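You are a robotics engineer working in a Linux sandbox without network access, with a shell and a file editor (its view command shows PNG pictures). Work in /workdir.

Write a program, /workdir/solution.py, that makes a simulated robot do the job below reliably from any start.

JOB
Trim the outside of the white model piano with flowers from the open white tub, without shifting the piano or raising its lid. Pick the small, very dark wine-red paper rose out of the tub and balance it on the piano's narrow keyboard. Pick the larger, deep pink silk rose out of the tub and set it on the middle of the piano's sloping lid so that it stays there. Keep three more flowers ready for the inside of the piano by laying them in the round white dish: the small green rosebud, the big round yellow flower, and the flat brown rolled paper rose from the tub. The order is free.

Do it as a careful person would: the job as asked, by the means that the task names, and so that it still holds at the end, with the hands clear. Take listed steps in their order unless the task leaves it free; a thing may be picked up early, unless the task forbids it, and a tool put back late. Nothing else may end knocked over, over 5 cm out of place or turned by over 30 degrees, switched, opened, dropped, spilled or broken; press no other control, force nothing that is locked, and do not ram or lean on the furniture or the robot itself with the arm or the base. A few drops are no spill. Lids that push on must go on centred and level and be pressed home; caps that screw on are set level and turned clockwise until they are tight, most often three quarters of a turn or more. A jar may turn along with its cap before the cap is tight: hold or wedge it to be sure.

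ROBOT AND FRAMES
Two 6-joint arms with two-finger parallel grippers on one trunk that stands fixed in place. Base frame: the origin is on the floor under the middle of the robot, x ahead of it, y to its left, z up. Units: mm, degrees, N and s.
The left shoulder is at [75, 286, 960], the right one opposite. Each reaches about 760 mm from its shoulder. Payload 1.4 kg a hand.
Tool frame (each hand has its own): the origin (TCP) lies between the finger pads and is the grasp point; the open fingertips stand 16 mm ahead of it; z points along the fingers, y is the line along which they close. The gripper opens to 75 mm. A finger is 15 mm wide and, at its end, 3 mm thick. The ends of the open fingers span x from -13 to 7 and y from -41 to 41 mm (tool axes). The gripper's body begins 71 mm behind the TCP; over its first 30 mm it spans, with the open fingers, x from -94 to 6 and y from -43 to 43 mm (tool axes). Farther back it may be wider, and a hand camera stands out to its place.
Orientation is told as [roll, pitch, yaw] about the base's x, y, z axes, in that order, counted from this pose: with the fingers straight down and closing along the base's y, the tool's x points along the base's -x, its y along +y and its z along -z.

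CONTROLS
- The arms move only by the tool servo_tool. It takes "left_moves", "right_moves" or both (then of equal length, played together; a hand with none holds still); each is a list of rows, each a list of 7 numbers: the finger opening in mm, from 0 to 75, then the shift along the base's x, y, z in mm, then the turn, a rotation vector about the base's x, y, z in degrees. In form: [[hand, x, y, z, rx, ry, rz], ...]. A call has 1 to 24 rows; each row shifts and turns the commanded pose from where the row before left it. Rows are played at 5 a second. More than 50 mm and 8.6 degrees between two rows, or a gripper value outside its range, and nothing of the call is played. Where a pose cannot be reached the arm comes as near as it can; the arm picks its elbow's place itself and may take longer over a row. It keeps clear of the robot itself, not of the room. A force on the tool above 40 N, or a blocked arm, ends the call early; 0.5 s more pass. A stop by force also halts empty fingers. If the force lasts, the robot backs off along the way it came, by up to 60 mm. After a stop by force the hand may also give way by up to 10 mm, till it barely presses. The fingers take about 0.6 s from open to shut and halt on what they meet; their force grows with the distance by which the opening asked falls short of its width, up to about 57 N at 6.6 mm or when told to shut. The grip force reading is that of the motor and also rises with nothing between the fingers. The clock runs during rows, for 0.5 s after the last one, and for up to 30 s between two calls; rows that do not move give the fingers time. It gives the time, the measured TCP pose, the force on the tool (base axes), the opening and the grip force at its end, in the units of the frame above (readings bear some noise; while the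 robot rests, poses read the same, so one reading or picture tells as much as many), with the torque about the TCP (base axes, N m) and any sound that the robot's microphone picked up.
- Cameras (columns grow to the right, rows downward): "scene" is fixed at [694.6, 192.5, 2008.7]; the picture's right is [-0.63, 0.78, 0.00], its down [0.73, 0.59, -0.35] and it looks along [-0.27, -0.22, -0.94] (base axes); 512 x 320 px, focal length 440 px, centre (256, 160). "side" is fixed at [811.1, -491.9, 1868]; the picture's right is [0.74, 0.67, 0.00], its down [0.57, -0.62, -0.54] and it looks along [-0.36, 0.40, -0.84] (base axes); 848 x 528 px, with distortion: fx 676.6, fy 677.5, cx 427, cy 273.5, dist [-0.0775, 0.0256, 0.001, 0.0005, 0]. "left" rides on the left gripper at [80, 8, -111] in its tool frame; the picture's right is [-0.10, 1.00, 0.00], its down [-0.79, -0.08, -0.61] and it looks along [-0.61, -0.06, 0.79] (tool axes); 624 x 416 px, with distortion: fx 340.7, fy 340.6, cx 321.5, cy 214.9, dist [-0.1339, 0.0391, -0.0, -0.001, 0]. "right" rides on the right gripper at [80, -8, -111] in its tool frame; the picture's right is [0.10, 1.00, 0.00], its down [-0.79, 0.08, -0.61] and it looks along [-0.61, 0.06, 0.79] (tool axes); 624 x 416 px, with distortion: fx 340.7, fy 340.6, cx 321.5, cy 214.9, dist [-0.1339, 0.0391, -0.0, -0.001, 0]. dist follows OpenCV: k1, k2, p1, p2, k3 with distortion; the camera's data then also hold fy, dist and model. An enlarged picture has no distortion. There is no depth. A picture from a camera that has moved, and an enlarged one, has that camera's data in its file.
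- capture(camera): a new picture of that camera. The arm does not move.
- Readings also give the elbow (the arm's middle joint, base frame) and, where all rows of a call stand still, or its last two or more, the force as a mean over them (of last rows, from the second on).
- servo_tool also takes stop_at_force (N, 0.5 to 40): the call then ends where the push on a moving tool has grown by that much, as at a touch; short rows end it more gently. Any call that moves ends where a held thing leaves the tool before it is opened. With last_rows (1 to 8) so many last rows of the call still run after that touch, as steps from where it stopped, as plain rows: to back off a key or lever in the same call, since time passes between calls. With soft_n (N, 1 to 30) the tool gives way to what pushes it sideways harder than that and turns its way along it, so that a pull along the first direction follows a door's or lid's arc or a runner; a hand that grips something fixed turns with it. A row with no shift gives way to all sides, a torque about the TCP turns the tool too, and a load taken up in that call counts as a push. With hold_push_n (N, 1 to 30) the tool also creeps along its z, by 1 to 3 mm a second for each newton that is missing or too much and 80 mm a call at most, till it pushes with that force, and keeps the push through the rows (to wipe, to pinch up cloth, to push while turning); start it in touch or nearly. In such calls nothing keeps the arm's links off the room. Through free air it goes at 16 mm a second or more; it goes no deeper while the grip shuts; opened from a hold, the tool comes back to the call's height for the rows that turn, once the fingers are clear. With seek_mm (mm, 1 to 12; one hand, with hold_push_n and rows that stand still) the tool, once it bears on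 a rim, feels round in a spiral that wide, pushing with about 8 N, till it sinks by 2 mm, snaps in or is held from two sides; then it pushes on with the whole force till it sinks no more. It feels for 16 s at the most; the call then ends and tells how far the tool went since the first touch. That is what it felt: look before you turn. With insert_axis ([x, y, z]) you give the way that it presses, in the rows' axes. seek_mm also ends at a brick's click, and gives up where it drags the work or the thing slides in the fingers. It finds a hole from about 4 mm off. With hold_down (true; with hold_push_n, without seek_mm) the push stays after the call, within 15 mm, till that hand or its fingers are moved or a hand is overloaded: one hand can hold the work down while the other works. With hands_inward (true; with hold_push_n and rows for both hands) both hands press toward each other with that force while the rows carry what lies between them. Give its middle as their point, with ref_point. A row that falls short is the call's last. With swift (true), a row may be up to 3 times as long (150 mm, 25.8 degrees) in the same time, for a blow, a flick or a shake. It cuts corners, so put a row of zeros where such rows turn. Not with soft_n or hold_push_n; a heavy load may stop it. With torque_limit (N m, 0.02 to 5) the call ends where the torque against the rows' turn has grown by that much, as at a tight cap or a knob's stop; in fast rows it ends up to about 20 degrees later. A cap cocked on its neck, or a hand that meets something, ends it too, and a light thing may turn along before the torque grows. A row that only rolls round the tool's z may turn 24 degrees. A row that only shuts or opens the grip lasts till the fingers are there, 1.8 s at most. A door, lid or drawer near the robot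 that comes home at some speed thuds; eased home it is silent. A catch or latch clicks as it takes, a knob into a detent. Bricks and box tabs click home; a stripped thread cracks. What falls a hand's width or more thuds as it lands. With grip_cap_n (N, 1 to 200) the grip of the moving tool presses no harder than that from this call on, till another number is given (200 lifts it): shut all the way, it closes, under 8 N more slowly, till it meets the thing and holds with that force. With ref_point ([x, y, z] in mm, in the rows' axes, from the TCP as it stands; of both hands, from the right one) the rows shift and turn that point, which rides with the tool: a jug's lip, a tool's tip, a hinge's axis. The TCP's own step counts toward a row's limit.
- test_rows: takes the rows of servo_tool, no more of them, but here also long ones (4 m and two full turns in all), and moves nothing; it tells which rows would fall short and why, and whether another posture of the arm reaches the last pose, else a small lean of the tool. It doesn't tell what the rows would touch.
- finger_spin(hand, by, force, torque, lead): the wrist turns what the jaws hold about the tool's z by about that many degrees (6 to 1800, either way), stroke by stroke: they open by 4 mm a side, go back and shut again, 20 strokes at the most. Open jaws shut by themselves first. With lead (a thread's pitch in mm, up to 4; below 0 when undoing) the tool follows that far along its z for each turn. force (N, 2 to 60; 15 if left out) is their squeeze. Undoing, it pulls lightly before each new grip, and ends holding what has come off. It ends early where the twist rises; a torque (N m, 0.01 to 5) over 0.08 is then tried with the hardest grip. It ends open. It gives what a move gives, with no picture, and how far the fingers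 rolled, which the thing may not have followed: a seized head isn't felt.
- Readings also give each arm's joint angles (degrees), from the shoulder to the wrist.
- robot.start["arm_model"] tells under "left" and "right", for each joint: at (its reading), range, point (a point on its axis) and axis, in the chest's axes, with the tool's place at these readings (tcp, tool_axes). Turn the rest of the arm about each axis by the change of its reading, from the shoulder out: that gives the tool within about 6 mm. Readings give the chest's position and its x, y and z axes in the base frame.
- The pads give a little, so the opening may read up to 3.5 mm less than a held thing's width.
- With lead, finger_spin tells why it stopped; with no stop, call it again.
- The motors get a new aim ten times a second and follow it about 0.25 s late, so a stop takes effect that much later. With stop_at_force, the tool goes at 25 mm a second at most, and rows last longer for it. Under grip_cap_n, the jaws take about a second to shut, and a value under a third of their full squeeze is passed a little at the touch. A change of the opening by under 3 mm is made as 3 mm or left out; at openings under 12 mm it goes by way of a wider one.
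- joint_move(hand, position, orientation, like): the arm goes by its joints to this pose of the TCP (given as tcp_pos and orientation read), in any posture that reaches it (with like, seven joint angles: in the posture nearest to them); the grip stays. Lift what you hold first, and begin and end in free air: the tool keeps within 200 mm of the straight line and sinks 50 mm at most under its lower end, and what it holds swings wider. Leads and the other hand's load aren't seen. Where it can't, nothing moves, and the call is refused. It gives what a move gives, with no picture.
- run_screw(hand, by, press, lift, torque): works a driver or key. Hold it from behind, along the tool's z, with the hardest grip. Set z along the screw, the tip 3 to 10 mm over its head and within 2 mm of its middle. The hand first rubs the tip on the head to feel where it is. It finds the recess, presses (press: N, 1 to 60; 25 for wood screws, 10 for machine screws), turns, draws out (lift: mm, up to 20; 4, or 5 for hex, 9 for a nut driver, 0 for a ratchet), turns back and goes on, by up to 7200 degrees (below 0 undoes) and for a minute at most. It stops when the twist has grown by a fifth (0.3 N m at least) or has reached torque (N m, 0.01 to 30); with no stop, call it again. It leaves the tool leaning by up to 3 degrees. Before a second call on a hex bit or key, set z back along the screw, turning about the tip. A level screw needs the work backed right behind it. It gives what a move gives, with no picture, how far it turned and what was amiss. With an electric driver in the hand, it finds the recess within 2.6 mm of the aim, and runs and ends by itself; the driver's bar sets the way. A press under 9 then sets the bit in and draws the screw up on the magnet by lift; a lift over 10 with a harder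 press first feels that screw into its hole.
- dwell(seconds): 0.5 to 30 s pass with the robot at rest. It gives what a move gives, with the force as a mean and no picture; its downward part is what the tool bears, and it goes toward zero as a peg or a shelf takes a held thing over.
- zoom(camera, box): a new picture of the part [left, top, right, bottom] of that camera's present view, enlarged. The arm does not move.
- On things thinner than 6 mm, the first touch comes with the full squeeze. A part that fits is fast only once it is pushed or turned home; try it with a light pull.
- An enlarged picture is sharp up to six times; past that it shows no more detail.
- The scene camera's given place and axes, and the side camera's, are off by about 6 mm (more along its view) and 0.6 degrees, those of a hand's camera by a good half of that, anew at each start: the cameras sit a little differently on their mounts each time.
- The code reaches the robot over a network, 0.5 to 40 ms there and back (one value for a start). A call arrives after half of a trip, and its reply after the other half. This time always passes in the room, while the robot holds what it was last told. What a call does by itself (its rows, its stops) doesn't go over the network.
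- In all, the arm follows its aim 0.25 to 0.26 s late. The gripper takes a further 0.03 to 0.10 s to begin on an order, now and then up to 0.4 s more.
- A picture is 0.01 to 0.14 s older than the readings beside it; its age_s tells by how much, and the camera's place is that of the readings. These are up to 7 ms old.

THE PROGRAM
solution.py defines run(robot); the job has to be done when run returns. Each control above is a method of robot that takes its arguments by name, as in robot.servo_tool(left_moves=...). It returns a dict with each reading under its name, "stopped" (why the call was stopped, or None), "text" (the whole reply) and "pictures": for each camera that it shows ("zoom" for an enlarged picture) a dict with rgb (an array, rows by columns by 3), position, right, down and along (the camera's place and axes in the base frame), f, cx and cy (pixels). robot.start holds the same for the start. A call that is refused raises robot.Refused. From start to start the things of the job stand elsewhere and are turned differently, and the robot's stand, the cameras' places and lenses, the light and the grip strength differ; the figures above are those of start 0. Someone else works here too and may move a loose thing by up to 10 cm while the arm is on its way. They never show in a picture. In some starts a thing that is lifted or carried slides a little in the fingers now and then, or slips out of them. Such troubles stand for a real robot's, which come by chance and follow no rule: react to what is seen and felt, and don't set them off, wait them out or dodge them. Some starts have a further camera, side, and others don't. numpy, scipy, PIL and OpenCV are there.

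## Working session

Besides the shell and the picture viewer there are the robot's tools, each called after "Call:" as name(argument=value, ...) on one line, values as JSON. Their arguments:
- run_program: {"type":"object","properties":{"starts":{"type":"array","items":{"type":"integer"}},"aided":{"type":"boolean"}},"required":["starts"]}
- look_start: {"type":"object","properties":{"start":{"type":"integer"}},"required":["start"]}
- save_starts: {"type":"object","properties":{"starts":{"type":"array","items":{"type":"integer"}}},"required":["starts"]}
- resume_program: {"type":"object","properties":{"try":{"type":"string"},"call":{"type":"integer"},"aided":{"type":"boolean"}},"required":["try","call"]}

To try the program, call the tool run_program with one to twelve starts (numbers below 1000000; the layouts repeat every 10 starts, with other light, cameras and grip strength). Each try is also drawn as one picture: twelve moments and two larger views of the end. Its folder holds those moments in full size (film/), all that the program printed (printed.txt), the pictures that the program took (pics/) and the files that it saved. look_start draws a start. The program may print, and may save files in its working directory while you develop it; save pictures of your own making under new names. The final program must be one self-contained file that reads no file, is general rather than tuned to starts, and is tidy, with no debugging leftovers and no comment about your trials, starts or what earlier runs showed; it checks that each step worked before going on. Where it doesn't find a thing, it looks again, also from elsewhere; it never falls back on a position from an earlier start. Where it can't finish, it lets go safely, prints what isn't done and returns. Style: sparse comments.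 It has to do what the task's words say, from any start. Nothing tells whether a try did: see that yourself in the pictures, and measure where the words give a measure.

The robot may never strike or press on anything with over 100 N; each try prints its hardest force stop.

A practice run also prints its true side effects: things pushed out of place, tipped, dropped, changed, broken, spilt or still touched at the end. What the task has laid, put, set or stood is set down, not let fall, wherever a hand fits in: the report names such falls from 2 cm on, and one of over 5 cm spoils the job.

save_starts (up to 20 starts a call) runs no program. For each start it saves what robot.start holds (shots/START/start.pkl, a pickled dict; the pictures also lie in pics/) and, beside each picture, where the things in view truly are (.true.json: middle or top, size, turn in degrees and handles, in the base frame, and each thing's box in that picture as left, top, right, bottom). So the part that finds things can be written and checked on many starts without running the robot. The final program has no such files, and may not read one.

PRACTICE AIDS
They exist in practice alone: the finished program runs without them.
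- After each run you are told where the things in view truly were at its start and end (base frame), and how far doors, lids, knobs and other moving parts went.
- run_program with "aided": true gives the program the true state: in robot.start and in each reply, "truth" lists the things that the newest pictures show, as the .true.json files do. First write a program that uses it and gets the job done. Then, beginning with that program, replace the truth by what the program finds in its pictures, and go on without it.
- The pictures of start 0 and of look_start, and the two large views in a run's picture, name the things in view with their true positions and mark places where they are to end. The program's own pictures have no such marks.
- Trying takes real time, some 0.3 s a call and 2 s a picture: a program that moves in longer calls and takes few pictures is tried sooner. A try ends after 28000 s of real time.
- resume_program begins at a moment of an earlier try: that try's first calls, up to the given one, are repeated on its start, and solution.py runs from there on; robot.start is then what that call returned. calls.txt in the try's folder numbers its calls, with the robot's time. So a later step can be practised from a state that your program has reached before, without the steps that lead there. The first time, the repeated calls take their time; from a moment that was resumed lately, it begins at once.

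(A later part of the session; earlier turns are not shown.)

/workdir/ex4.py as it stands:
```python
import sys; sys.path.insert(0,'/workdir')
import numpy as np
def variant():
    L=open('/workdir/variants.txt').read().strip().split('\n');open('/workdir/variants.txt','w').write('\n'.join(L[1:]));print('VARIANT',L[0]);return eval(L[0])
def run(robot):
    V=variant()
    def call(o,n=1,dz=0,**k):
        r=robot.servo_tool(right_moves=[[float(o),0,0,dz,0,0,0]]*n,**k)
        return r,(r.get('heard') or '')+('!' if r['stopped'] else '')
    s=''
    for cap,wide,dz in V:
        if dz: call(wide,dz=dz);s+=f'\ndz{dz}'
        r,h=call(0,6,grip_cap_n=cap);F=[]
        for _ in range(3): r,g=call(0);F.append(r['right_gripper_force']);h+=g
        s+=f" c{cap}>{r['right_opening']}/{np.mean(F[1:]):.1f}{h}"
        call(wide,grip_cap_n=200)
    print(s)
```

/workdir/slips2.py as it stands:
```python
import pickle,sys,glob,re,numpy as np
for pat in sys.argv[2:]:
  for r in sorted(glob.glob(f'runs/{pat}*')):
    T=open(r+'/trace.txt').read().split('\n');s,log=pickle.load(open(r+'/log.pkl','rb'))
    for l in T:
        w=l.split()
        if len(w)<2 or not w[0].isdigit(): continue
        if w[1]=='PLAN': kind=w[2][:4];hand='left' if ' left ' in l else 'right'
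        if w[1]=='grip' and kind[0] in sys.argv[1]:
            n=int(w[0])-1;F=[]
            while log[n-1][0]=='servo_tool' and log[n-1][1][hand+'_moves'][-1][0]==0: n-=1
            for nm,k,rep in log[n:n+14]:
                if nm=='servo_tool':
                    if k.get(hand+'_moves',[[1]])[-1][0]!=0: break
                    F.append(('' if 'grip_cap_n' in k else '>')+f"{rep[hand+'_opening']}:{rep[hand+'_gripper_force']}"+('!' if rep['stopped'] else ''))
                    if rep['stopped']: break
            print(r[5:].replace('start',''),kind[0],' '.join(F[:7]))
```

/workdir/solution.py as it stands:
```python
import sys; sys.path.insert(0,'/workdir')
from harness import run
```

```bash
cd /workdir && for r in 064 065 066 068 069 070 071 072 073; do echo == $r $(head -c 60 runs/${r}_*/solution.py | tail -c 20); head -c 900 runs/${r}_*/printed.txt; echo; done; cat ex4.py | tail -14; python slips2.py w 054 067 074 076
```

```text
== 064 ) from ex6 import ru
VARIANT dict(n=24,a=12)
91:39.2/1.7(-2,-2,-14) 93:39.2/1.6(1,0,-14) 94:39.2/1.3(-1,-2,-14) 96:39.2/0.9(2,0,-14) 98:39.2/1.7(-1,-3,-14) 100:39.2/1.0(1,0,-14) 101:39.2/1.5(-1,-2,-14) 103:39.2/1.4(1,0,-14) 105:39.2/1.6(-2,-3,-14) 106:39.2/1.3(1,-1,-14) 108:39.2/1.8(-1,-2,-14) 110:39.2/1.2(1,0,-14) 112:39.2/1.6(-1,-3,-14) 113:39.2/1.8(0,0,-14) 115:39.2/1.7(-2,-2,-14) 117:39.2/1.5(1,0,-14) 118:39.2/1.0(-1,-2,-13) 120:39.2/1.8(1,0,-14) 122:39.2/2.0(-1,-3,-14) 124:39.2/1.2(1,0,-14) 125:39.2/1.3(-1,-2,-14) 127:39.2/1.6(0,0,-14) 129:39.2/0.9(-1,-2,-14) 130:39.2/1.5(0,0,-14)

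== 065 ) from ex6 import ru
VARIANT dict(n=24,a=12)
91:34.6/1.9(0,-1,-4) 93:34.6/2.2(1,-1,-4) 95:34.6/1.6(-1,-3,-5) 97:34.6/2.1(1,-1,-4) 98:34.6/2.0(-1,-3,-5) 100:34.6/1.8(1,-1,-5) 102:34.6/2.8(-1,-3,-5) 104:34.6/2.2(1,-1,-4) 105:34.6/1.8(-1,-2,-5) 107:34.6/2.4(1,-1,-4) 109:34.6/2.5(-2,-3,-4) 110:34.6/2.4(1,0,-4) 112:34.6/2.6(-1,-2,-4) 114:34.6/1.8(1,-1,-4) 116:34.6/2.2(-1,-2,-5) 118:34.6/1.8(1,-1,-4) 119:34.6/2.2(-1,-3,-5) 121:34.6/2.0(0,0,-4) 123:34.6/2.4(-1,-3,-4) 124:34.6/2.2(1,-1,-4) 126:34.6/2.2(-2,-2,-5) 128:34.6/2.2(2,-1,-4) 130:34.6/3.0(-1,-3,-5) 131:34.6/2.3(1,-1,-5)

== 066 ) from ex7 import ru
13
{'stopped': None, 'text': "right hand would fall short: row 11, 12, 13 (row 11: the arm would meet the robot's body; short by 5.0 mm and 0.0 degrees; no clear posture reaches the last pose from here; it does with the tool turned by [-6.0, 12.0, -6.0] degrees about the base axes)", 'right hand would fall short': "row 11, 12, 13 (row 11: the arm would meet the robot's body; short by 5.0 mm and 0.0 degrees; no clear posture reaches the last pose from here; it does with the tool turned by [-6.0, 12.0, -6.0] degrees about the base axes)", 'pictures': {}}
every row is in reach
171 clock: 224.1
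left_tcp_pos: [236.9, 452.7, 997.7]
left_orientation: [0.4, -0.2, 28.8]
left_ft_force: [0.1, -0.9, 0.9]
left_mean force: [-0.2, -0.09, -0.38]
left_moment: [0.03, -0.04, 0.01]
left_opening: 57.2
left_gripper_force: 0.0
left_joint angles: [-38.7, 0.8, 0.0, 99.7, 79.2, 90.3, -9.9]
left_elbow: [79.2, 315.
== 068 ) from ex7 import ru
VARIANT dict(h='right',f='yellow',rows=[[(0,0,0)]*20,[(5,3,14)]]+[[(0,0,6)]]*10+[[(0,0,0)]*20]*2+[[(0,25,0)]*6,[(0,-25,0)]*6]*4)
347:33.0/3.4(5,-12,-12,t3) 349:31.8/2.4(5,-14,-14,t11) 349:31.8/2.5(4,-13,-14,t11) 350:31.8/2.3(4,-14,-15,t11) 351:31.8/2.3(4,-13,-14,t11) 352:31.8/1.6(4,-12,-14,t11) 352:31.8/2.3(4,-13,-14,t11) 353:31.8/2.6(4,-13,-14,t11) 354:31.8/2.5(4,-13,-15,t11) 354:31.8/2.5(4,-13,-14,t11) 355:31.8/2.4(4,-12,-15,t11) 356:31.8/2.8(4,-12,-15,t11) 360:31.8/2.6(4,-12,-15,t11) 365:31.8/2.5(3,-13,-14,t11) 366:31.8/2.6(5,-16,-21,t11) 368:31.8/2.4(2,-11,-14,t11) 370:31.8/2.8(5,-17,-21,t11) 371:31.8/3.1(2,-11,-14,t11) 373:31.8/2.0(5,-17,-22,t11) 375:31.8/2.3(2,-11,-14,t11) 377:31.8/2.4(4,-18,-23,t11) 378:31.8/2.3(2,-10,-14,t11)

== 069 ) from ex7 import ru
VARIANT dict(h='right',f='yellow',rows=[[(5,3,24)]+[(0,0,12)]*4,[(0,0,0)],[(0,0,0)],[(0,0,0)]*20]+[[(0,25,0)]*6,[(0,-25,0)]*6]*4)
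346:7.5/0.1(-14,-12,-75,t0)!

== 070 ) from ex7 import ru
VARIANT dict(h='left',f='pink',rows=[[(0,0,0)]*20]*2+[[(0,0,10)],[(0,0,-10)]]*4+[[(0,0,-5)]*4])
123:19.5/0.1(4,17,-43,t51)!

== 071 ef run(robot): pass

== 072 ef run(robot): pass

== 073 ) from ex7 import ru
VARIANT dict(h='right',f='wine',rows=[[(0,0,0)]]*14)
424:22.3/1.6(9,-5,-19,t10) 425:22.3/2.0(9,-5,-18,t10) 425:22.3/1.4(9,-5,-18,t10) 426:22.3/1.6(9,-5,-18,t10) 427:22.3/2.3(8,-5,-18,t10) 428:22.3/1.4(8,-5,-18,t10) 428:22.3/1.3(8,-5,-18,t10) 429:22.3/1.4(8,-5,-18,t10) 430:22.3/1.7(8,-5,-18,t10) 430:22.3/1.5(8,-5,-18,t10) 431:22.3/1.5(8,-5,-19,t10) 432:22.3/1.7(8,-5,-19,t10) 432:22.3/1.6(8,-5,-19,t10) 433:22.3/1.6(8,-5,-19,t10)

    L=open('/workdir/variants.txt').read().strip().split('\n');open('/workdir/variants.txt','w').write('\n'.join(L[1:]));print('VARIANT',L[0]);return eval(L[0])
def run(robot):
    V=variant()
    def call(o,n=1,dz=0,**k):
        r=robot.servo_tool(right_moves=[[float(o),0,0,dz,0,0,0]]*n,**k)
        return r,(r.get('heard') or '')+('!' if r['stopped'] else '')
    s=''
    for cap,wide,dz in V:
        if dz: call(wide,dz=dz);s+=f'\ndz{dz}'
        r,h=call(0,6,grip_cap_n=cap);F=[]
        for _ in range(3): r,g=call(0);F.append(r['right_gripper_force']);h+=g
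        s+=f" c{cap}>{r['right_opening']}/{np.mean(F[1:]):.1f}{h}"
        call(wide,grip_cap_n=200)
    print(s)
054_0 w 24.2:0.9 24.2:1.0 >24.2:1.9 >24.2:1.4 >24.2:1.7 >24.2:1.5 >24.2:1.4
054_14 w 24.1:1.1 24.1:1.1 >24.1:2.2 >24.1:1.5 >24.1:1.7 >24.1:1.7 >24.1:1.3
067_1 w 23.9:1.3 23.9:1.4 >23.9:0.6 >23.9:0.9 >23.9:1.0 >18.2:9.5 >17.5:3.5
067_12 w 24.5:1.2 24.5:1.1 >24.5:1.3 >24.5:1.2 >24.5:1.2 >24.5:0.6 >24.5:0.8
067_13 w 23.6:2.5 23.6:2.2 >23.6:2.1 >23.6:2.1 >23.6:2.0 >23.6:2.2 >23.6:1.5
067_15 w 24.8:1.7 21.8:2.7 21.8:2.8 >21.8:2.9 >21.8:3.1 >21.8:2.9 >21.8:3.6
074_16 w 22.6:2.3 22.6:2.0 >22.6:1.9 >34.8:0.0 >0.0:17.4
074_16 w 20.4:0.8 17.8:3.5 17.8:3.4 >17.8:3.1 >17.8:3.5 >17.8:3.6 >17.8:3.9
074_17 w 23.0:1.5 23.2:1.7 >23.2:2.4 >44.2:0.0 >6.7:0.1 >0.0:6.8 >0.0:6.2
074_17 w 24.9:3.9 23.5:1.8 23.5:1.5 >23.5:1.7 >23.5:1.9 >19.3:1.7!
074_17 w 20.4:0.1!
074_18 w 26.0:1.0 26.0:1.1 >26.0:1.3 >33.0:0.1 >0.6:0.0 >0.6:0.1 >0.6:0.0
076_17 w 23.0:1.1 23.0:1.7 >10.9:0.0!
076_17 w 23.8:7.6 19.9:4.3 19.9:4.1 >19.9:4.7 >38.1:0.0
076_17 w 26.3:2.3 26.3:2.0 >26.3:2.0 >26.3:2.4 >26.3:2.0 >26.3:1.8 >26.3:2.1
076_18 w 22.4:2.8 22.4:3.4 >22.4:2.7 >0.0:2.2
076_18 w 25.5:3.4 25.2:2.6 >25.2:3.1 >25.2:3.2 >25.2:2.6 >25.2:2.6 >25.2:2.2
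076_19 w 21.3:3.2 21.7:3.1 >21.7:3.1 >25.5:0.1 >0.0:19.9
```

```bash
cd /workdir && ls && wc -l src/*.py && cat build.sh harness.py stub.py && cat src/10_base.py src/40_arm.py
```

```text
__pycache__
an.py
an2.py
build.sh
cal9.pkl
calfit.py
dat.py
devlib.py
ex1.py
ex2.py
ex3.py
ex4.py
ex5.py
ex6.py
ex7.py
ex8.py
ex9.pkl
ex9.py
ex9s.py
fr.py
fr2.py
fr3.pkl
fr3.py
harness.py
inject.txt
kin.py
m4.pkl
main.py
meas.py
mkset.py
mont.py
off.py
ortho.py
pics
reg.py
rel.py
revive.py
rp.py
runs
set.pkl
shots
slips.py
slips2.py
solution.py
src
src_bak1
src_bak2
start0
stub.py
summ.py
sv.py
t1.py
t10.py
t11.py
t12.py
t13.py
t14.py
t15.py
t16.py
t17.py
t18.py
t2.py
t3.py
t4.py
t5.py
t6.py
t7.py
t8.py
t9.py
tr.py
v
variants.txt
w.pkl
  189 src/10_base.py
   42 src/20_chain.py
  171 src/30_calib.py
  142 src/40_arm.py
  163 src/50_bench.py
  136 src/55_sight.py
  179 src/60_plan.py
  404 src/70_job.py
 1426 total
cd /workdir; cat src/*.py > main.py
import sys,pickle,time,traceback
import numpy as np
np.set_printoptions(suppress=True,precision=1,linewidth=200)
import main
SHORT={'wine-red paper rose':'wine','pink silk rose':'pink','green rosebud':'green','yellow ranunculus':'yellow','rolled paper rose':'rolled','trinket dish':'dish','flower tub':'tub','model piano':'piano'}
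class Spy:
    def __init__(s,robot,out):
        s.r=robot;s.start=robot.start;s.Refused=robot.Refused;s.n=0;s.out=out;s.T={};s.N={};s.log=[];s.kind=None;s.rng=np.random.default_rng();s.inject=eval(open('/workdir/inject.txt').read())
    def __getattr__(s,name):
        def f(**k):
            for h in ('left_moves','right_moves'):
                rows=k.get(h)
                if name=='servo_tool' and rows and s.inject.get(s.kind) and rows[0][0]==0 and np.abs(np.array(rows)[:,1:3]).sum()>60:
                    s.inject[s.kind]-=1;i=int(s.rng.uniform(0.05,0.9)*(len(rows)-3));rows=k[h]=[list(x) for x in rows]
                    rows[i][0]=rows[i+1][0]=rows[i+2][0]=60.;s.out('INJECT',s.kind,i,len(rows))
            r=getattr(s.r,name)(**k);s.n+=1
            s.log.append((name,k,{a:({c:{x:y for x,y in p.items() if x!='rgb'} for c,p in b.items()} if a=='pictures' else b) for a,b in r.items()}))
            if r.get('stopped'): s.out('STOPPED',r['stopped'])
            for a in r:
                if 'sound' in a or 'heard' in a: s.out('SOUND',r[a])
            t=r.get('truth') or []
            for x in (t.get('things',[]) if isinstance(t,dict) else t):
                n=SHORT.get(x['name'])
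                if n:
                    v=np.r_[x['centre'],x.get('yaw',0),x.get('tilt',0)]
                    s.N[n]=v
                    if n in s.T and (np.abs(v-s.T[n])>[0.9,0.9,0.9,2,2]).any(): s.out('   true',n,v.round().astype(int))
                    elif n in s.T: continue
                    s.T[n]=v
            return r
        return f
def run(robot):
    f=open('trace.txt','w');t0=time.time()
    def out(*w):
        if w[0]=='PLAN': spy.kind=w[1].split()[0]
        if w[0]=='@':
            n=[v for k,v in SHORT.items() if k.split()[0]==w[1].split()[0]][0]
            if n not in spy.N: return
            w=('  @',n,'true-est',spy.N[n][:3]-w[2],'tilt',int(spy.N[n][4]),*w[3:])
        print(spy.n,*w,file=f,flush=True)
    jobs=[];init=main.Job.__init__
    def hook(j,r): jobs.append(j);init(j,r)
    main.Job.__init__=hook
    spy=Spy(robot,out);main.trace=out
    main.print=lambda *w:(out('PRINT',*w),print(*w))
    try: main.run(spy)
    except Exception: out(traceback.format_exc());raise
    finally:
        out('real',round(time.time()-t0),'cpu',round(time.process_time()))
        pickle.dump((robot.start,spy.log),open('log.pkl','wb'))
        main.Job.__init__=init
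        j=jobs[0].survey;pickle.dump(dict(cal=j.calibration.__dict__,mount={h:a.mount for h,a in j.arms.items()}),open('job.pkl','wb'))
import sys; sys.path.insert(0,'/workdir')
from harness import run
"""Trims the model piano with two roses and lays three more flowers in the dish.

The hand cameras are located by matching the table's grain against a top view from the scene
camera, which corrects the arms' readings. Units are mm and degrees, in the base frame.
"""
from contextlib import suppress
from dataclasses import dataclass, field, replace
from functools import lru_cache
from itertools import islice, product

import cv2
import numpy as np
from scipy.ndimage import distance_transform_edt, map_coordinates
from scipy.optimize import least_squares
from scipy.spatial.transform import Rotation

UP = np.array([0.0, 0.0, 1.0])
CIRCLE = np.array([[np.cos(a), np.sin(a), 0] for a in np.radians(range(0, 360, 30))])
FINGERS_DOWN = np.diag([-1.0, 1.0, -1.0])
HANDS = ("right", "left")
FULL_OPENING = 75
HOVER = 35.0
TABLE_GUESS = 760.0
WORK_AREA = np.array([[150.0, -350.0], [830.0, 430.0]])


class Trouble(Exception):
    """A step did not work."""


def norm(v):
    return np.linalg.norm(v, axis=-1)


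def turn(vector):
    return Rotation.from_rotvec(vector, degrees=True).as_matrix()


def turn_vector(matrix):
    return Rotation.from_matrix(matrix).as_rotvec(degrees=True)


def attitude(yaw, tilt=0.0, roll=0.0):
    """Tool axes with the fingertips swung forward by tilt, heading along yaw."""
    return turn([0, 0, yaw]) @ turn([0, -tilt, 0]) @ turn([roll, 0, 0]) @ FINGERS_DOWN


def lifted(xy, z):
    xy = np.asarray(xy, float)[..., :2]
    return np.concatenate([xy, np.broadcast_to(z, xy.shape[:-1])[..., None]], -1)


def blur(image, sigma):
    return cv2.GaussianBlur(image, (0, 0), sigma)


@dataclass
class Pose:
    p: np.ndarray
    R: np.ndarray

    def __call__(self, points):
        return np.asarray(points, float) @ self.R.T + self.p

    def __matmul__(self, other):
        return Pose(self(other.p), self.R @ other.R)

    def local(self, points):
        return (np.asarray(points, float) - self.p) @ self.R

    def inverse(self):
        return Pose(-self.p @ self.R, self.R.T)

    def shifted(self, shift):
        return Pose(self.p + shift, self.R)

    def moved(self, step):
        return Pose(self.p + step[:3], turn(step[3:]) @ self.R)

    def step_to(self, other):
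        return np.r_[other.p - self.p, turn_vector(other.R @ self.R.T)]


@dataclass
class View:
    """A picture without distortion, with the pose of its camera."""
    rgb: np.ndarray
    f: float
    centre: np.ndarray
    pose: Pose

    @staticmethod
    def of(picture):
        axes = Rotation.from_matrix(np.array([picture[k] for k in ("right", "down", "along")]).T)
        return View(picture["rgb"], picture["f"], np.array([picture["cx"], picture["cy"]]) - 0.5,
                    Pose(np.array(picture["position"], float), axes.as_matrix()))

    @property
    def size(self):
        return np.array(self.rgb.shape[1::-1])

    def project(self, points):
        q = self.pose.local(points)
        return self.f * q[..., :2] / np.maximum(q[..., 2:], 1.0) + self.centre

    def sees(self, points, margin=0):
        uv = self.project(points)
        return ((uv >= margin) & (uv <= self.size - 1 - margin)).all(-1)

    def rays(self, uv):
        return lifted((np.asarray(uv) - self.centre) / self.f, 1.0) @ self.pose.R.T

    def hit(self, uv, z):
        rays = self.rays(uv)
        return self.pose.p + rays * ((z - self.pose.p[2]) / np.minimum(rays[..., 2:], -1e-3))

    def scale(self, point):
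        """Pixels per mm at a point."""
        return self.f / self.pose.local(point)[..., 2]

    def top_view(self, grid, z, image=None):
        """The picture laid on the level z, and where that is valid."""
        image = self.rgb if image is None else image
        lens = np.array([[self.f, 0, self.centre[0]], [0, self.f, self.centre[1]], [0, 0, 1]])
        plane = np.c_[[0, grid.cell, 0], [grid.cell, 0, 0], lifted(grid.origin, z) - self.pose.p]
        warp = lens @ self.pose.R.T @ plane
        how = dict(dsize=grid.shape[::-1], flags=cv2.INTER_LINEAR | cv2.WARP_INVERSE_MAP)
        valid = cv2.warpPerspective(np.full(image.shape[:2], 255, np.uint8), warp, **how) == 255
        rows, cols = np.ogrid[:grid.shape[0], :grid.shape[1]]
        valid &= warp[2, 0] * cols + warp[2, 1] * rows + warp[2, 2] > 0
        return cv2.warpPerspective(image, warp, **how), valid


@dataclass
class Grid:
    """A raster on a level: rows run along x, columns along y."""
    origin: np.ndarray
    shape: tuple
    cell: float

    @staticmethod
    def over(low, high, cell):
        low = np.asarray(low, float)
        return Grid(low, tuple(int(n) for n in np.ceil((high - low) / cell)), cell)

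    def index(self, points):
        return (np.asarray(points)[..., :2] - self.origin) / self.cell

    def point(self, index):
        return self.origin + np.asarray(index) * self.cell

    def points(self):
        return self.point(np.moveaxis(np.indices(self.shape), 0, -1))

    def fill(self, outline):
        mask = np.zeros(self.shape, np.uint8)
        cv2.fillPoly(mask, [np.int32(self.index(outline)[:, ::-1] * 16)], 1, shift=4)
        return mask


def sample(image, uv):
    return map_coordinates(image, [uv[..., 1], uv[..., 0]], order=1, mode="nearest")


def spread(corners, spacing):
    """Evenly spaced points along a polyline."""
    corners = np.asarray(corners, float)
    run = np.r_[0, np.cumsum(norm(np.diff(corners, axis=0)))]
    return np.stack([np.interp(np.arange(0, run[-1], spacing), run, c) for c in corners.T], -1)


def contrast(image, uv, offset):
    """How much brighter the picture is on one side of a chain of pixels than on the other."""
    along = np.gradient(uv, axis=-2)
    across = along[..., ::-1] * [1, -1] * offset / norm(along)[..., None]
    return sample(image, uv + across) - sample(image, uv - across)


def best_of(score, middle, reach, step):
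    """Maximises a score, which takes rows of parameters, on a grid and then on finer ones."""
    middle, reach, step = (np.array(v, float) for v in (middle, reach, step))
    for _ in range(6):
        axes = [np.arange(-n, n + 1) * s for n, s in zip(np.round(reach / step), step)]
        tries = middle + np.stack(np.meshgrid(*axes), -1).reshape(-1, len(axes))
        scores = np.concatenate([score(part) for part in np.array_split(tries, len(tries) // 500 + 1)])
        middle, reach, step = tries[scores.argmax()], np.minimum(reach, step), step / 2
    return middle, scores.max()


def between(start, end, stride=25.0):
    """Poses on the straight way, at most stride apart."""
    step = start.step_to(end)
    count = int(np.ceil(max(norm(step[:3]) / stride, norm(step[3:]) / 4.5, 1)))
    return [start.moved(step * (k + 1) / count) for k in range(count)]


class Arm:
    """One arm, moved in true poses: its readings are corrected and its commands lead the friction."""
    FRICTION = np.array([0.2, 0.72, 0.5, 0.48, 0.32, 0.2])
    LEAST_BEND, LEAST_WIDTH, NO_CAP = 33.0, 10, 200

    def __init__(self, robot, hand, calibration):
        self.robot, self.hand, self.calibration = robot, hand, calibration
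        self.chain = Chain(robot.start, hand)
        self.asked, self.width, self.lead = float(FULL_OPENING), None, np.outer([-1, 1], self.FRICTION)
        self.note(robot.start)
        self.command, self.other = self.read, None
        self.mount = self.read.inverse() @ View.of(robot.start["pictures"][hand]).pose

    def note(self, reply):
        axes = Rotation.from_euler("xyz", reply[self.hand + "_orientation"], degrees=True).as_matrix()
        self.read = Pose(np.array(reply[self.hand + "_tcp_pos"], float), axes @ FINGERS_DOWN)
        coarse = np.array(reply[self.hand + "_joint angles"])[Chain.JOINTS]
        fine = self.chain.solve(self.read, coarse)
        self.q = coarse if fine is None else fine
        self.opening, self.squeeze = reply[self.hand + "_opening"], reply[self.hand + "_gripper_force"]

    @property
    def pose(self):
        return self.read.moved(self.calibration.error(self.hand, self.chain, self.q, self.read))

    def joints(self, pose, q=None):
        """The joint readings at which the tool truly has this pose; None if it is too far."""
        q, read = self.q if q is None else q, pose
        for _ in range(2):
            read = pose.moved(-self.calibration.error(self.hand, self.chain, q, read))
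            q = self.chain.solve(read, q)
            if q is None:
                break
        return q

    def reaches(self, pose, leeway=3.0):
        """A nearly straight elbow does not count: there the readings cannot be trusted."""
        q = self.joints(pose)
        return self.chain.leeway(q) > leeway and q[2] > self.LEAST_BEND + leeway

    def admits(self, poses):
        """Whether the robot finds the way through these poses clear of its own body."""
        q, aims = self.q, [self.command]
        for pose in poses:
            q = self.joints(pose, q)
            if q is None:
                return False
            aims.append(self.chain.forward(q)[0])
        rows = [[self.asked, *a.step_to(b).tolist()] for a, b in zip(aims, aims[1:])]
        return "fall short" not in self.robot.test_rows(**{self.hand + "_moves": rows})["text"]

    def play(self, rows, **options):
        """Returns why the rows were cut short, if they were; that resets the commands of both arms."""
        for first in range(0, len(rows), 24):
            reply = self.robot.servo_tool(**{self.hand + "_moves": rows[first:first + 24]}, **options)
            self.note(reply)
            if reply["stopped"]:
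                for arm in (self, self.other):
                    arm.note(reply)
                    arm.command = arm.read
                if "left the tool" in reply["stopped"]:
                    self.width = None
                return reply["stopped"]
        return None

    def follow(self, poses):
        q, command, rows = self.q, self.command, []
        for pose in poses:
            goal = self.joints(pose, q)
            if self.chain.leeway(goal) < 0:
                raise Trouble(f"the {self.hand} arm cannot reach {pose.p.round()}")
            heading = np.clip((goal - q) / 0.08, -1, 1)
            aim = goal + self.lead.mean(0) + heading * (self.lead[1] - self.lead[0]) / 2
            aim = self.chain.forward(np.clip(aim, *(self.chain.limits + [0.3, -0.3]).T))[0]
            step = command.step_to(aim)
            count = int(max(norm(step[:3]) / 48, norm(step[3:]) / 8.2)) + 1
            rows += [[self.asked, *(step / count).tolist()]] * count
            q, command = goal, aim
        self.command = command
        stopped = self.play(rows + [[self.asked] + [0.0] * 6] * 2)
        if stopped:
            raise Trouble(f"the {self.hand} arm was {stopped}")
        pushed = np.abs(heading) == 1
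        side = (heading[pushed] > 0).astype(int)
        self.lead[side, pushed] += 0.6 * np.clip(q - self.q, -0.5, 0.5)[pushed]
        self.lead = np.clip(self.lead, np.outer([-1, 1], self.FRICTION) - 1, np.outer([-1, 1], self.FRICTION) + 1)

    def go(self, *poses, stride=25.0):
        self.follow([step for a, b in zip((self.pose, *poses), poses) for step in between(a, b, stride)])

    def settle(self, pose, within=0.8, tries=8):
        for _ in range(tries):
            if norm(self.pose.p - pose.p) < within:
                break
            self.go(pose, stride=4.0)
        if norm(self.pose.p - pose.p) > within + 6:
            raise Trouble(f"the {self.hand} arm did not get to {pose.p.round()}")

    def move_fingers(self, *openings, **options):
        self.asked, self.width = float(openings[-1]), None
        self.play([[float(opening)] + [0.0] * 6 for opening in openings], **options)

    def set_opening(self, opening):
        self.move_fingers(opening, grip_cap_n=self.NO_CAP)

    def grip(self, force):
        """Shuts the fingers with a capped force, and tells whether they hold something."""
        for _ in range(6):
            before = self.opening
            self.move_fingers(0, 0, 0, grip_cap_n=force)
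            if abs(self.opening - before) < 0.6:
                break
        trace("grip", self.opening, self.squeeze)
        self.width = self.opening
        return self.holding

    @property
    def holding(self):
        return self.width is not None and self.LEAST_WIDTH < self.opening < self.width + 4

    def release(self, opening):
        first = round(self.opening) + 3
        self.move_fingers(*range(first, max(opening, first) + 1, 3))

    def picture(self):
        """A picture of the hand's camera, with the camera's pose in the tool's frame."""
        return replace(zoom(self.robot, self.hand), pose=self.mount)


def zoom(robot, camera, box=None):
    if box is None:
        box = [0, 0, *robot.start["pictures"][camera]["rgb"].shape[1::-1]]
    return View.of(robot.zoom(camera=camera, box=[int(b) for b in box])["pictures"]["zoom"])
```

```bash
cd /workdir && cat src/70_job.py
```

```text
def sharp_scene(robot, detail):
    """The scene camera's picture of the work area, pieced together from enlargements."""
    whole = View.of(robot.capture(camera="scene")["pictures"]["scene"])
    spots = lifted(Grid.over(*WORK_AREA, 20.0).points().reshape(-1, 2), TABLE_GUESS + 40)
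    gain = min(6.0, 1 / (detail * whole.scale(spots.mean(0))))
    image = cv2.resize(whole.rgb, None, fx=gain, fy=gain).astype(np.float32)
    view = View(image, whole.f * gain, (whole.centre + 0.5) * gain - 0.5, whole.pose)
    pixels, size = whole.project(spots[whole.sees(spots)]), np.ceil(whole.size / gain)
    for step in np.unique((pixels - pixels.min(0)) // (size - 4), axis=0):
        corner = np.clip(np.floor(pixels.min(0)) + step * (size - 4) - 2, 0, whole.size - size)
        tile = zoom(robot, "scene", [*corner, *(corner + size)])
        ratio = view.f / tile.f
        warp = np.c_[ratio * np.eye(2), view.centre - ratio * tile.centre]
        inner = cv2.warpAffine(np.pad(np.ones(tile.size[::-1] - 6, np.float32), 3), warp, view.size) > 0.99
        part = cv2.warpAffine(tile.rgb, warp, view.size, flags=cv2.INTER_CUBIC)[inner]
        image[inner] = part * (image[inner].mean(0) / part.mean(0))
    return view


def at(point, *angles):
    return Pose(np.array(point, float), attitude(*angles))


class Survey:
    """Finds out where the cameras, the arms and the things on the table are."""
    PARK = {"right": at([200, -450, 1000], -30), "left": at([230, 450, 1000], 30)}
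    LOOKOUTS = {
        "right": [at([350, -50, 960], 0), at([440, -60, 950], 25, 10, 10), at([360, 30, 940], 40, 10, -10),
                  at([480, -80, 950], -10, 25), at([400, 20, 935], 30, 30), at([370, -80, 930], -15, 15)],
        "left": [at([380, 200, 960], 0), at([470, 130, 960], -30, 10, 10), at([350, 60, 940], -40, 0, -10),
                 at([500, 200, 970], 10, 20), at([420, 60, 940], -10, 25), at([400, 160, 930], 15, 15)]}
    OVERLOOKS = {"right": [at([380, -110, 875], 20, -15), at([290, -130, 890], 10, -20), at([360, 0, 900], 35, 10)],
                 "left": [at([290, 110, 890], -30, -20), at([380, 190, 900], -10, -10), at([400, 50, 910], -40, 5)]}
    MIDDLE, RANGE = np.array([400.0, 30.0]), 330

    def __init__(self, robot):
        self.robot, self.calibration = robot, Calibration(TABLE_GUESS)
        self.arms = {hand: Arm(robot, hand, self.calibration) for hand in HANDS}
        self.arms["left"].other, self.arms["right"].other = self.arms["right"], self.arms["left"]
        self.bench = Bench(TABLE_GUESS)
        self.planner = Planner(self.bench)
        self.scene = self.raw_scene = self.table_map = None
        self.lost, self.fallen = set(), set()

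    def calibrate(self):
        for hand, arm in self.arms.items():
            arm.go(self.PARK[hand])
        self.raw_scene = sharp_scene(self.robot, 0.62)
        self.table_map = TableMap(self.raw_scene, TABLE_GUESS)
        for hand, arm in self.arms.items():
            sights = []
            for pose in self.LOOKOUTS[hand]:
                if arm.reaches(pose):
                    arm.go(*[at([300, pose.p[1] * 2, 990], 0)] * (not sights), pose)
                    sights.append((arm.picture(), arm.q, arm.read))
            arm.go(at([300, arm.pose.p[1] * 2, 990], 0), self.PARK[hand])
            arm.mount = arm.mount.shifted(mount_error([view for view, _, _ in sights]))
            if sum(self.register(arm, replace(view, pose=arm.mount), q, read, 40) for view, q, read in sights) < 3:
                raise Trouble(f"the {hand} camera could not be located")
            trace("mount", arm.mount.p)
        self.calibration.fix_room()
        self.bench.table = self.calibration.table
        self.scene = self.calibration.scene(self.raw_scene)
        self.table_map = TableMap(self.scene, self.bench.table)

    def register(self, arm, view, q, read, search):
        tool = read.moved(self.calibration.error(arm.hand, arm.chain, q, read))
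        pixels = self.table_map.match(replace(view, pose=tool @ view.pose), search)
        return pixels is not None and self.calibration.update(arm.hand, arm.chain, q, read, view, self.raw_scene, *pixels)

    def look(self, arm):
        """A hand picture in the base frame; the table in it refines the arm's pose."""
        view = arm.picture()
        self.register(arm, view, arm.q, arm.read, 10)
        return replace(view, pose=arm.pose @ view.pose)

    def close_up(self, point):
        whole = View.of(self.robot.start["pictures"]["scene"])
        middle, half = self.calibration.scene(whole).project(point), whole.size / 8
        corner = np.clip(middle - half, 0, whole.size - 2 * half)
        return self.calibration.scene(zoom(self.robot, "scene", [*corner, *(corner + 2 * half)]))

    def travel(self, arm, goal):
        corners = self.planner.route(arm, arm.pose, goal, arm.opening, insist=True)
        arm.go(*corners or [arm.pose.shifted(-70 * arm.pose.R[:, 2])], goal)

    def park(self):
        for hand, arm in self.arms.items():
            if norm(arm.pose.p - self.PARK[hand].p) > 30:
                self.travel(arm, self.PARK[hand])

    def views(self):
        """The scene camera's picture, then those of the hands from several places."""
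        yield self.scene
        for hand, arm in self.arms.items():
            for pose in self.OVERLOOKS[hand]:
                if arm.reaches(pose):
                    self.travel(arm, pose)
                    yield self.look(arm)
            self.park()

    def find_thing(self, view, thing):
        fits = [fit_outline(view, thing, self.bench.places[thing])] if thing in self.bench.places else []
        if not fits or fits[0][1] < 0.65:
            fits = [fit_outline(view, thing, guess) for guess in search_outline(view, thing, self.bench.table)]
        pose, fit = max(fits, key=lambda found: found[1])
        if fit >= 0.65:
            self.bench.places[thing] = pose
        return fit >= 0.65

    def flower_near(self, view, kind, near, reach):
        for radius in (reach, 8):
            blob = find_blob(view, kind, near, radius, self.bench.flowers.values())
            if blob is None:
                return None
            near = self.bench.resting(view, view.project(blob.mean(0)), kind.height / 2)
        sizes, axes = np.linalg.eigh(np.cov(blob[:, :2].T))
        radii = kind.radius * np.clip(np.sqrt(sizes / np.sqrt(sizes.prod())), 0.9, 1.12)
        return Flower(kind, near, axes * radii ** 2 @ axes.T) if norm(near[:2] - self.MIDDLE) < self.RANGE else None

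    def find_again(self, last):
        """A flower at about the place where it was last seen or put."""
        view = self.scene
        if not self.bench.shows(view.pose.p, last) and find_blob(view, last.kind, last.middle, 8) is not None:
            return last
        return self.flower_near(view, last.kind, last.middle, 14)

    def search(self, view, kind):
        places = [(self.bench.places[TUB].p + UP * 15, 100)] * (kind in (PINK, WINE, ROLLED))
        if view is self.scene:
            places.append((lifted(self.MIDDLE, self.bench.table + 15), self.RANGE))
        else:
            spots = lifted(Grid.over([270, -230], np.array([680, 330]), 100.0).points().reshape(-1, 2), self.bench.table + 15)
            places += [(spot, 72) for spot in spots[view.sees(spots)]]
        return next(filter(None, (self.flower_near(view, kind, near, reach) for near, reach in places)), None)

    def keep(self, flower):
        if flower:
            self.bench.flowers[flower.kind] = flower
        return flower is not None

    def find_all(self):
        last, self.bench.flowers, things = self.bench.flowers, {}, [PIANO, TUB, DISH]
        for view in self.views():
            things = [thing for thing in things if not self.find_thing(view, thing)]
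            if not things:
                break
        else:
            raise Trouble(f"the {things[0].name} was not found")
        kinds = [kind for kind in KINDS if kind not in last or not self.keep(self.find_again(last[kind]))]
        for view in self.views():
            kinds = [kind for kind in kinds if not self.keep(self.search(view, kind))]
            if self.lost.issuperset(kinds):
                break
            trace("searching", [kind.name for kind in kinds])
        self.lost = set(kinds)
        self.park()

    def refresh(self):
        self.park()
        self.scene = self.calibration.scene(sharp_scene(self.robot, 0.9))
        self.find_all()

    def bare_spots(self):
        """Free spots of the table between the arms, the roomiest first."""
        grid = Grid.over([230, -160], np.array([540, 260]), 2.0)
        image, valid = self.scene.top_view(grid, self.bench.table, blur(self.scene.rgb, 1.5))
        level, spots = brightness(image, 1), lifted(grid.points(), self.bench.table)
        bare = valid & (norm(chroma(image, valid)) < 0.1) & (np.abs(level - np.median(level)) < 0.45)
        bare &= self.bench.ground(spots) == self.bench.table
        room = distance_transform_edt(np.pad(bare, 1))[1:-1, 1:-1] * grid.cell
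        while room.max() > 32:
            spot = spots[np.unravel_index(room.argmax(), room.shape)]
            room[norm(spots - spot) < 50] = 0
            yield spot


class Transfer:
    """Carries out a plan, looking and feeling on the way."""

    def __init__(self, survey, plan, slack):
        self.survey, self.bench, self.plan, self.slack = survey, survey.bench, plan, slack
        self.arm, self.kind = plan.arm, plan.flower.kind
        self.middle = self.picture = None
        self.aloft = False

    def check_place(self, view, thing):
        """Makes sure that a thing has not been moved, by the part of its outline that the hand does not hide."""
        arm, pose = self.arm, self.bench.places[thing]
        edge = arm.pose.local(pose(thing.outline)) - arm.mount.p
        x, y, _ = (arm.mount.p + edge * (16 - arm.mount.p[2]) / edge[:, 2:]).T
        hidden = (x < -75) | (x < 25) & (np.abs(y) < arm.opening / 2 + 14 - 0.9 * np.minimum(x, 0))
        shown = view.sees(pose(thing.outline), 10) & ~hidden & (edge[:, 2] > 0)
        if shown.mean() > 0.15:
            found, fit = fit_outline(view, thing, pose, shown)
            trace("  check", thing.name, round(shown.mean(), 2), round(fit, 2), found.p - pose.p)
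            if fit < thing.LEAST_FIT:
                raise Trouble(f"the {thing.name} is no longer where it was")

    def check_flower(self):
        """Makes sure that the flower has not been moved, by the hand's camera or else by the scene camera."""
        flower, arm, scene = self.plan.flower, self.arm, self.survey.scene
        view = self.survey.look(arm)
        if not (view.sees(flower.middle, 20) and self.bench.shows(view.pose.p, flower)):
            hand = scene.project(arm.pose(hand_shape(arm.hand, round(arm.opening))[0]))
            clear = norm(hand - scene.project(flower.middle)).min() / scene.scale(flower.middle)
            trace("  scene", round(clear / self.kind.radius, 2), self.bench.shows(scene.pose.p, flower))
            if clear < 0.7 * self.kind.radius or not self.bench.shows(scene.pose.p, flower):
                self.survey.close_up(flower.middle)
                return
            view = self.survey.close_up(flower.middle)
        blob = find_blob(view, self.kind, flower.middle, 8)
        trace("  sighted", None if blob is None else view.pose.R.T @ (blob.mean(0) - flower.middle))
        if blob is None or norm(blob.mean(0) - flower.middle) > self.slack:
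            raise Trouble(f"the {self.kind.name} is no longer where it was")

    def pick(self):
        arm, flower, grasp = self.arm, self.plan.flower, self.plan.grasp
        arm.set_opening(grasp.opening)
        arm.go(*self.plan.approach)
        self.check_flower()
        try:
            just_above = 16 - grasp.middle[2] + self.kind.height / 2 + 3
            for height, within in ((grasp.rise, 3), (just_above, 2.5), (8, 3), (0, 1.5)):
                pose = grasp.pose.shifted(UP * height)
                arm.go(pose, stride=8)
                arm.settle(pose, within, 5)
                self.check_flower()
                trace("pick", height, "off", arm.pose.p - pose.p)
            arm.settle(grasp.pose, 1.5, 3)
            if not arm.grip(self.kind.squeeze):
                raise Trouble(f"the {self.kind.name} was missed")
        except Trouble:
            arm.set_opening(grasp.opening)
            arm.go(grasp.hover, stride=8)
            raise
        del self.bench.flowers[self.kind]
        self.middle, self.aloft = arm.pose.local(flower.middle) * [1, 0, 1], True
        trace("@", self.kind.name, arm.pose(self.middle), "held", self.middle, arm.opening)

    def inspect(self):
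        """Takes a picture, and notes how far the flower is seen or felt to have slid down in the fingers."""
        arm = self.arm
        if not arm.holding:
            raise Trouble(f"the {self.kind.name} slipped out of the fingers")
        view = self.survey.look(arm)
        before, self.picture = self.picture, replace(view, pose=arm.mount)
        if before:
            shift, sure = shift_between(before, self.picture, self.middle, 0.42 * (arm.opening + 4))
            across, down = facing(before, self.middle).R[:, :2], -arm.pose.R[2]
            fall = across @ across.T @ down
            seen = shift @ fall / (fall @ fall) * (sure > 0.45)
            felt = np.sqrt(arm.width ** 2 - arm.opening ** 2) / 2 if arm.width - arm.opening > 1.4 else 0
            trace("@", self.kind.name, arm.pose(self.middle), "sure", round(sure, 2), "seen", round(seen, 1), "felt", round(felt, 1), "N", arm.squeeze, arm.opening)
            if max(seen, felt) > 1.5:
                self.middle, arm.width = self.middle + down * max(seen, felt), arm.opening
        return view

    def set_down(self, setting):
        """Lowers the flower in ever shorter steps and lets go just clear of its place, so that it is never pressed."""
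        arm, site = self.arm, setting.site
        spot, on_keys = setting.pose(setting.middle), site.thing is PIANO and self.kind == WINE
        heights = (17, 10.5, 6, 3.3, 1.5) if on_keys else (14, 7, 2.5)
        for height in heights:
            view = self.inspect()
            if on_keys and height > 10:
                piano, fit = fit_keys(view, self.bench.places[PIANO])
                trace("keys", self.bench.places[PIANO].local(piano.p), round(fit, 2))
                if fit < 0.4:
                    raise Trouble("the keyboard is not where it was")
                spot = setting.pose(setting.middle) + piano.p - self.bench.places[PIANO].p
            elif site.thing and height > 10:
                self.check_place(view, site.thing)
            middle = spot + UP * height + site.away * 0.45 * (height - heights[-1])
            pose = Pose(middle - setting.pose.R @ self.middle, setting.pose.R)
            arm.go(pose, stride=4)
            arm.settle(pose, 0.3 * height + (1.6 if on_keys else 2.2), 3)
            self.aloft = not arm.holding and self.aloft
            trace("place", height, "off", arm.pose.p - pose.p)
        self.bench.flowers[self.kind] = Flower(self.kind, spot, np.eye(2) * self.kind.radius ** 2)
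        arm.release(setting.opening)
        arm.go(pose.shifted(UP * 8 + site.away * 4), setting.hover.shifted(site.away * 5), stride=6)

    def give_up(self):
        """Returns a flower that is still held to where it came from, or else lowers it where it is."""
        arm, grasp = self.arm, self.plan.grasp
        with suppress(Trouble):
            if arm.holding:
                corners = self.survey.planner.route(arm, arm.pose, grasp.hover, arm.opening, self.kind, self.middle, True)
                arm.go(*corners or self.plan.carry[::-1], grasp.hover)
                self.set_down(grasp)
        with suppress(Trouble):
            if arm.holding:
                spot = arm.pose(self.middle)
                ground = self.bench.ground(spot + CIRCLE * self.kind.radius).max()
                arm.go(arm.pose.shifted(UP * (ground + self.kind.height / 2 + 4 - spot[2])), stride=5)
        if arm.asked == 0:
            arm.release(grasp.opening)

    def run(self):
        self.pick()
        try:
            self.inspect()
            self.arm.go(self.plan.carry[0], stride=15)
            self.inspect()
            self.arm.go(*self.plan.carry[1:], self.plan.setting.hover)
            self.set_down(self.plan.setting)
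        except Exception:
            self.give_up()
            raise
        finally:
            if self.aloft:
                self.survey.fallen.add(self.kind)
                self.bench.upset.add(self.kind)
            else:
                self.survey.fallen.discard(self.kind)


class Job:
    ORDER, TRIES = (PINK, ROLLED, GREEN, YELLOW, WINE), 9
    DISH_SLOTS = {YELLOW: (14, 0, 0), GREEN: (-15, 17.5, 0), ROLLED: (-15, -17.5, 0)}

    def __init__(self, robot):
        self.survey = Survey(robot)
        self.arms, self.bench, self.planner = self.survey.arms, self.survey.bench, self.survey.planner

    def is_done(self, kind):
        if kind not in self.bench.flowers or kind in self.survey.fallen:
            return False
        x, y, z = self.bench.places[PIANO if kind in (PINK, WINE) else DISH].local(self.bench.flowers[kind].middle)
        if kind == WINE:
            return abs(x) < 65 and -24 < y < 0 and z > Piano.KEYS
        if kind == PINK:
            return abs(x + 22) < 28 and abs(y - 124) < 26
        return np.hypot(x, y) < Dish.RADIUS - 0.9 * kind.radius

    def sites(self, kind):
        piano = self.bench.places[PIANO]
        if kind == WINE:
            return [Site(Pose(piano([x, -16, Piano.KEYS]), np.eye(3)), abs(x) / 30, PIANO, -piano.R[:, 1]) for x in (0, -15, -30)]
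        if kind == PINK:
            spot = np.array([-21.0, 120.0])
            return [Site(self.bench.footing(piano(lifted(spot, PIANO.lid_height(spot)))), 0, PIANO)]
        dish, sites = self.bench.places[DISH].p, []
        x, y, _ = dish - self.arms["right"].chain.points[0]
        slot = dish + turn([0, 0, np.degrees(np.arctan2(y, x))]) @ self.DISH_SLOTS[kind]
        base = 0.75 * kind.radius * CIRCLE
        others = [flower for other, flower in self.bench.flowers.items() if other != kind]
        for spot in lifted(Grid.over(dish[:2] - 30, dish[:2] + 31, 3.0).points().reshape(-1, 2), dish[2] + Dish.FLOOR):
            gap = min([flower.distance(spot) - kind.radius for flower in others], default=99)
            rise = self.bench.ground(spot + base).max() - spot[2]
            if norm(spot - dish) < 30:
                sites.append(Site(Pose(spot + UP * rise, np.eye(3)), 0.3 * norm(spot - slot) + rise + 2 * np.exp(-gap / 2), DISH))
        return cheapest_first(sites)[:2]

    def direct_plan(self, flower, sites):
        hands = HANDS[::-1] if flower.kind == PINK else HANDS
        return next(filter(None, (self.planner.transfer(self.arms[hand], flower, sites) for hand in hands)), None)

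    def plan(self, kind):
        """A transfer to the flower's place, or else to a free spot from which that can be done."""
        flower, sites = self.bench.flowers[kind], self.sites(kind)
        plan = self.direct_plan(flower, sites)
        for spot in islice(self.survey.bare_spots(), 0 if plan else 4):
            if self.direct_plan(replace(flower, middle=spot + UP * kind.height / 2), sites):
                plan = self.direct_plan(flower, [Site(Pose(spot, np.eye(3)))])
            if plan:
                break
        if plan is None:
            raise Trouble(f"the {kind.name} cannot be reached")
        trace("PLAN", kind.name, plan.arm.hand, plan.grasp.lean, plan.grasp.opening, "bite", 16 - plan.grasp.middle[2], round(plan.grasp.cost, 1), round(plan.setting.cost, 1), plan.setting.site.foot.p)
        return plan

    def run(self):
        self.survey.calibrate()
        self.survey.find_all()
        tries = dict.fromkeys(self.ORDER, 0)
        while True:
            due = [kind for kind in self.ORDER if kind in self.bench.flowers and not self.is_done(kind) and tries[kind] < self.TRIES]
            if not due:
                return
            kind = min(due, key=lambda kind: tries[kind] // 3)
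            tries[kind] += 1
            try:
                Transfer(self.survey, self.plan(kind), 5 + min(tries[kind], 6)).run()
            except Trouble as trouble:
                print(f"{trouble}; looking again")
            self.survey.refresh()


def trace(*words):
    print(*words)


def run(robot):
    job = Job(robot)
    try:
        job.run()
    except Exception as trouble:
        print(f"stopped: {trouble}")
        with suppress(Trouble, robot.Refused):
            job.survey.park()
    undone = [kind.name for kind in Job.ORDER if not job.is_done(kind)]
    print(f"not in place: {', '.join(undone)}" if undone else "all five flowers are in place")
```

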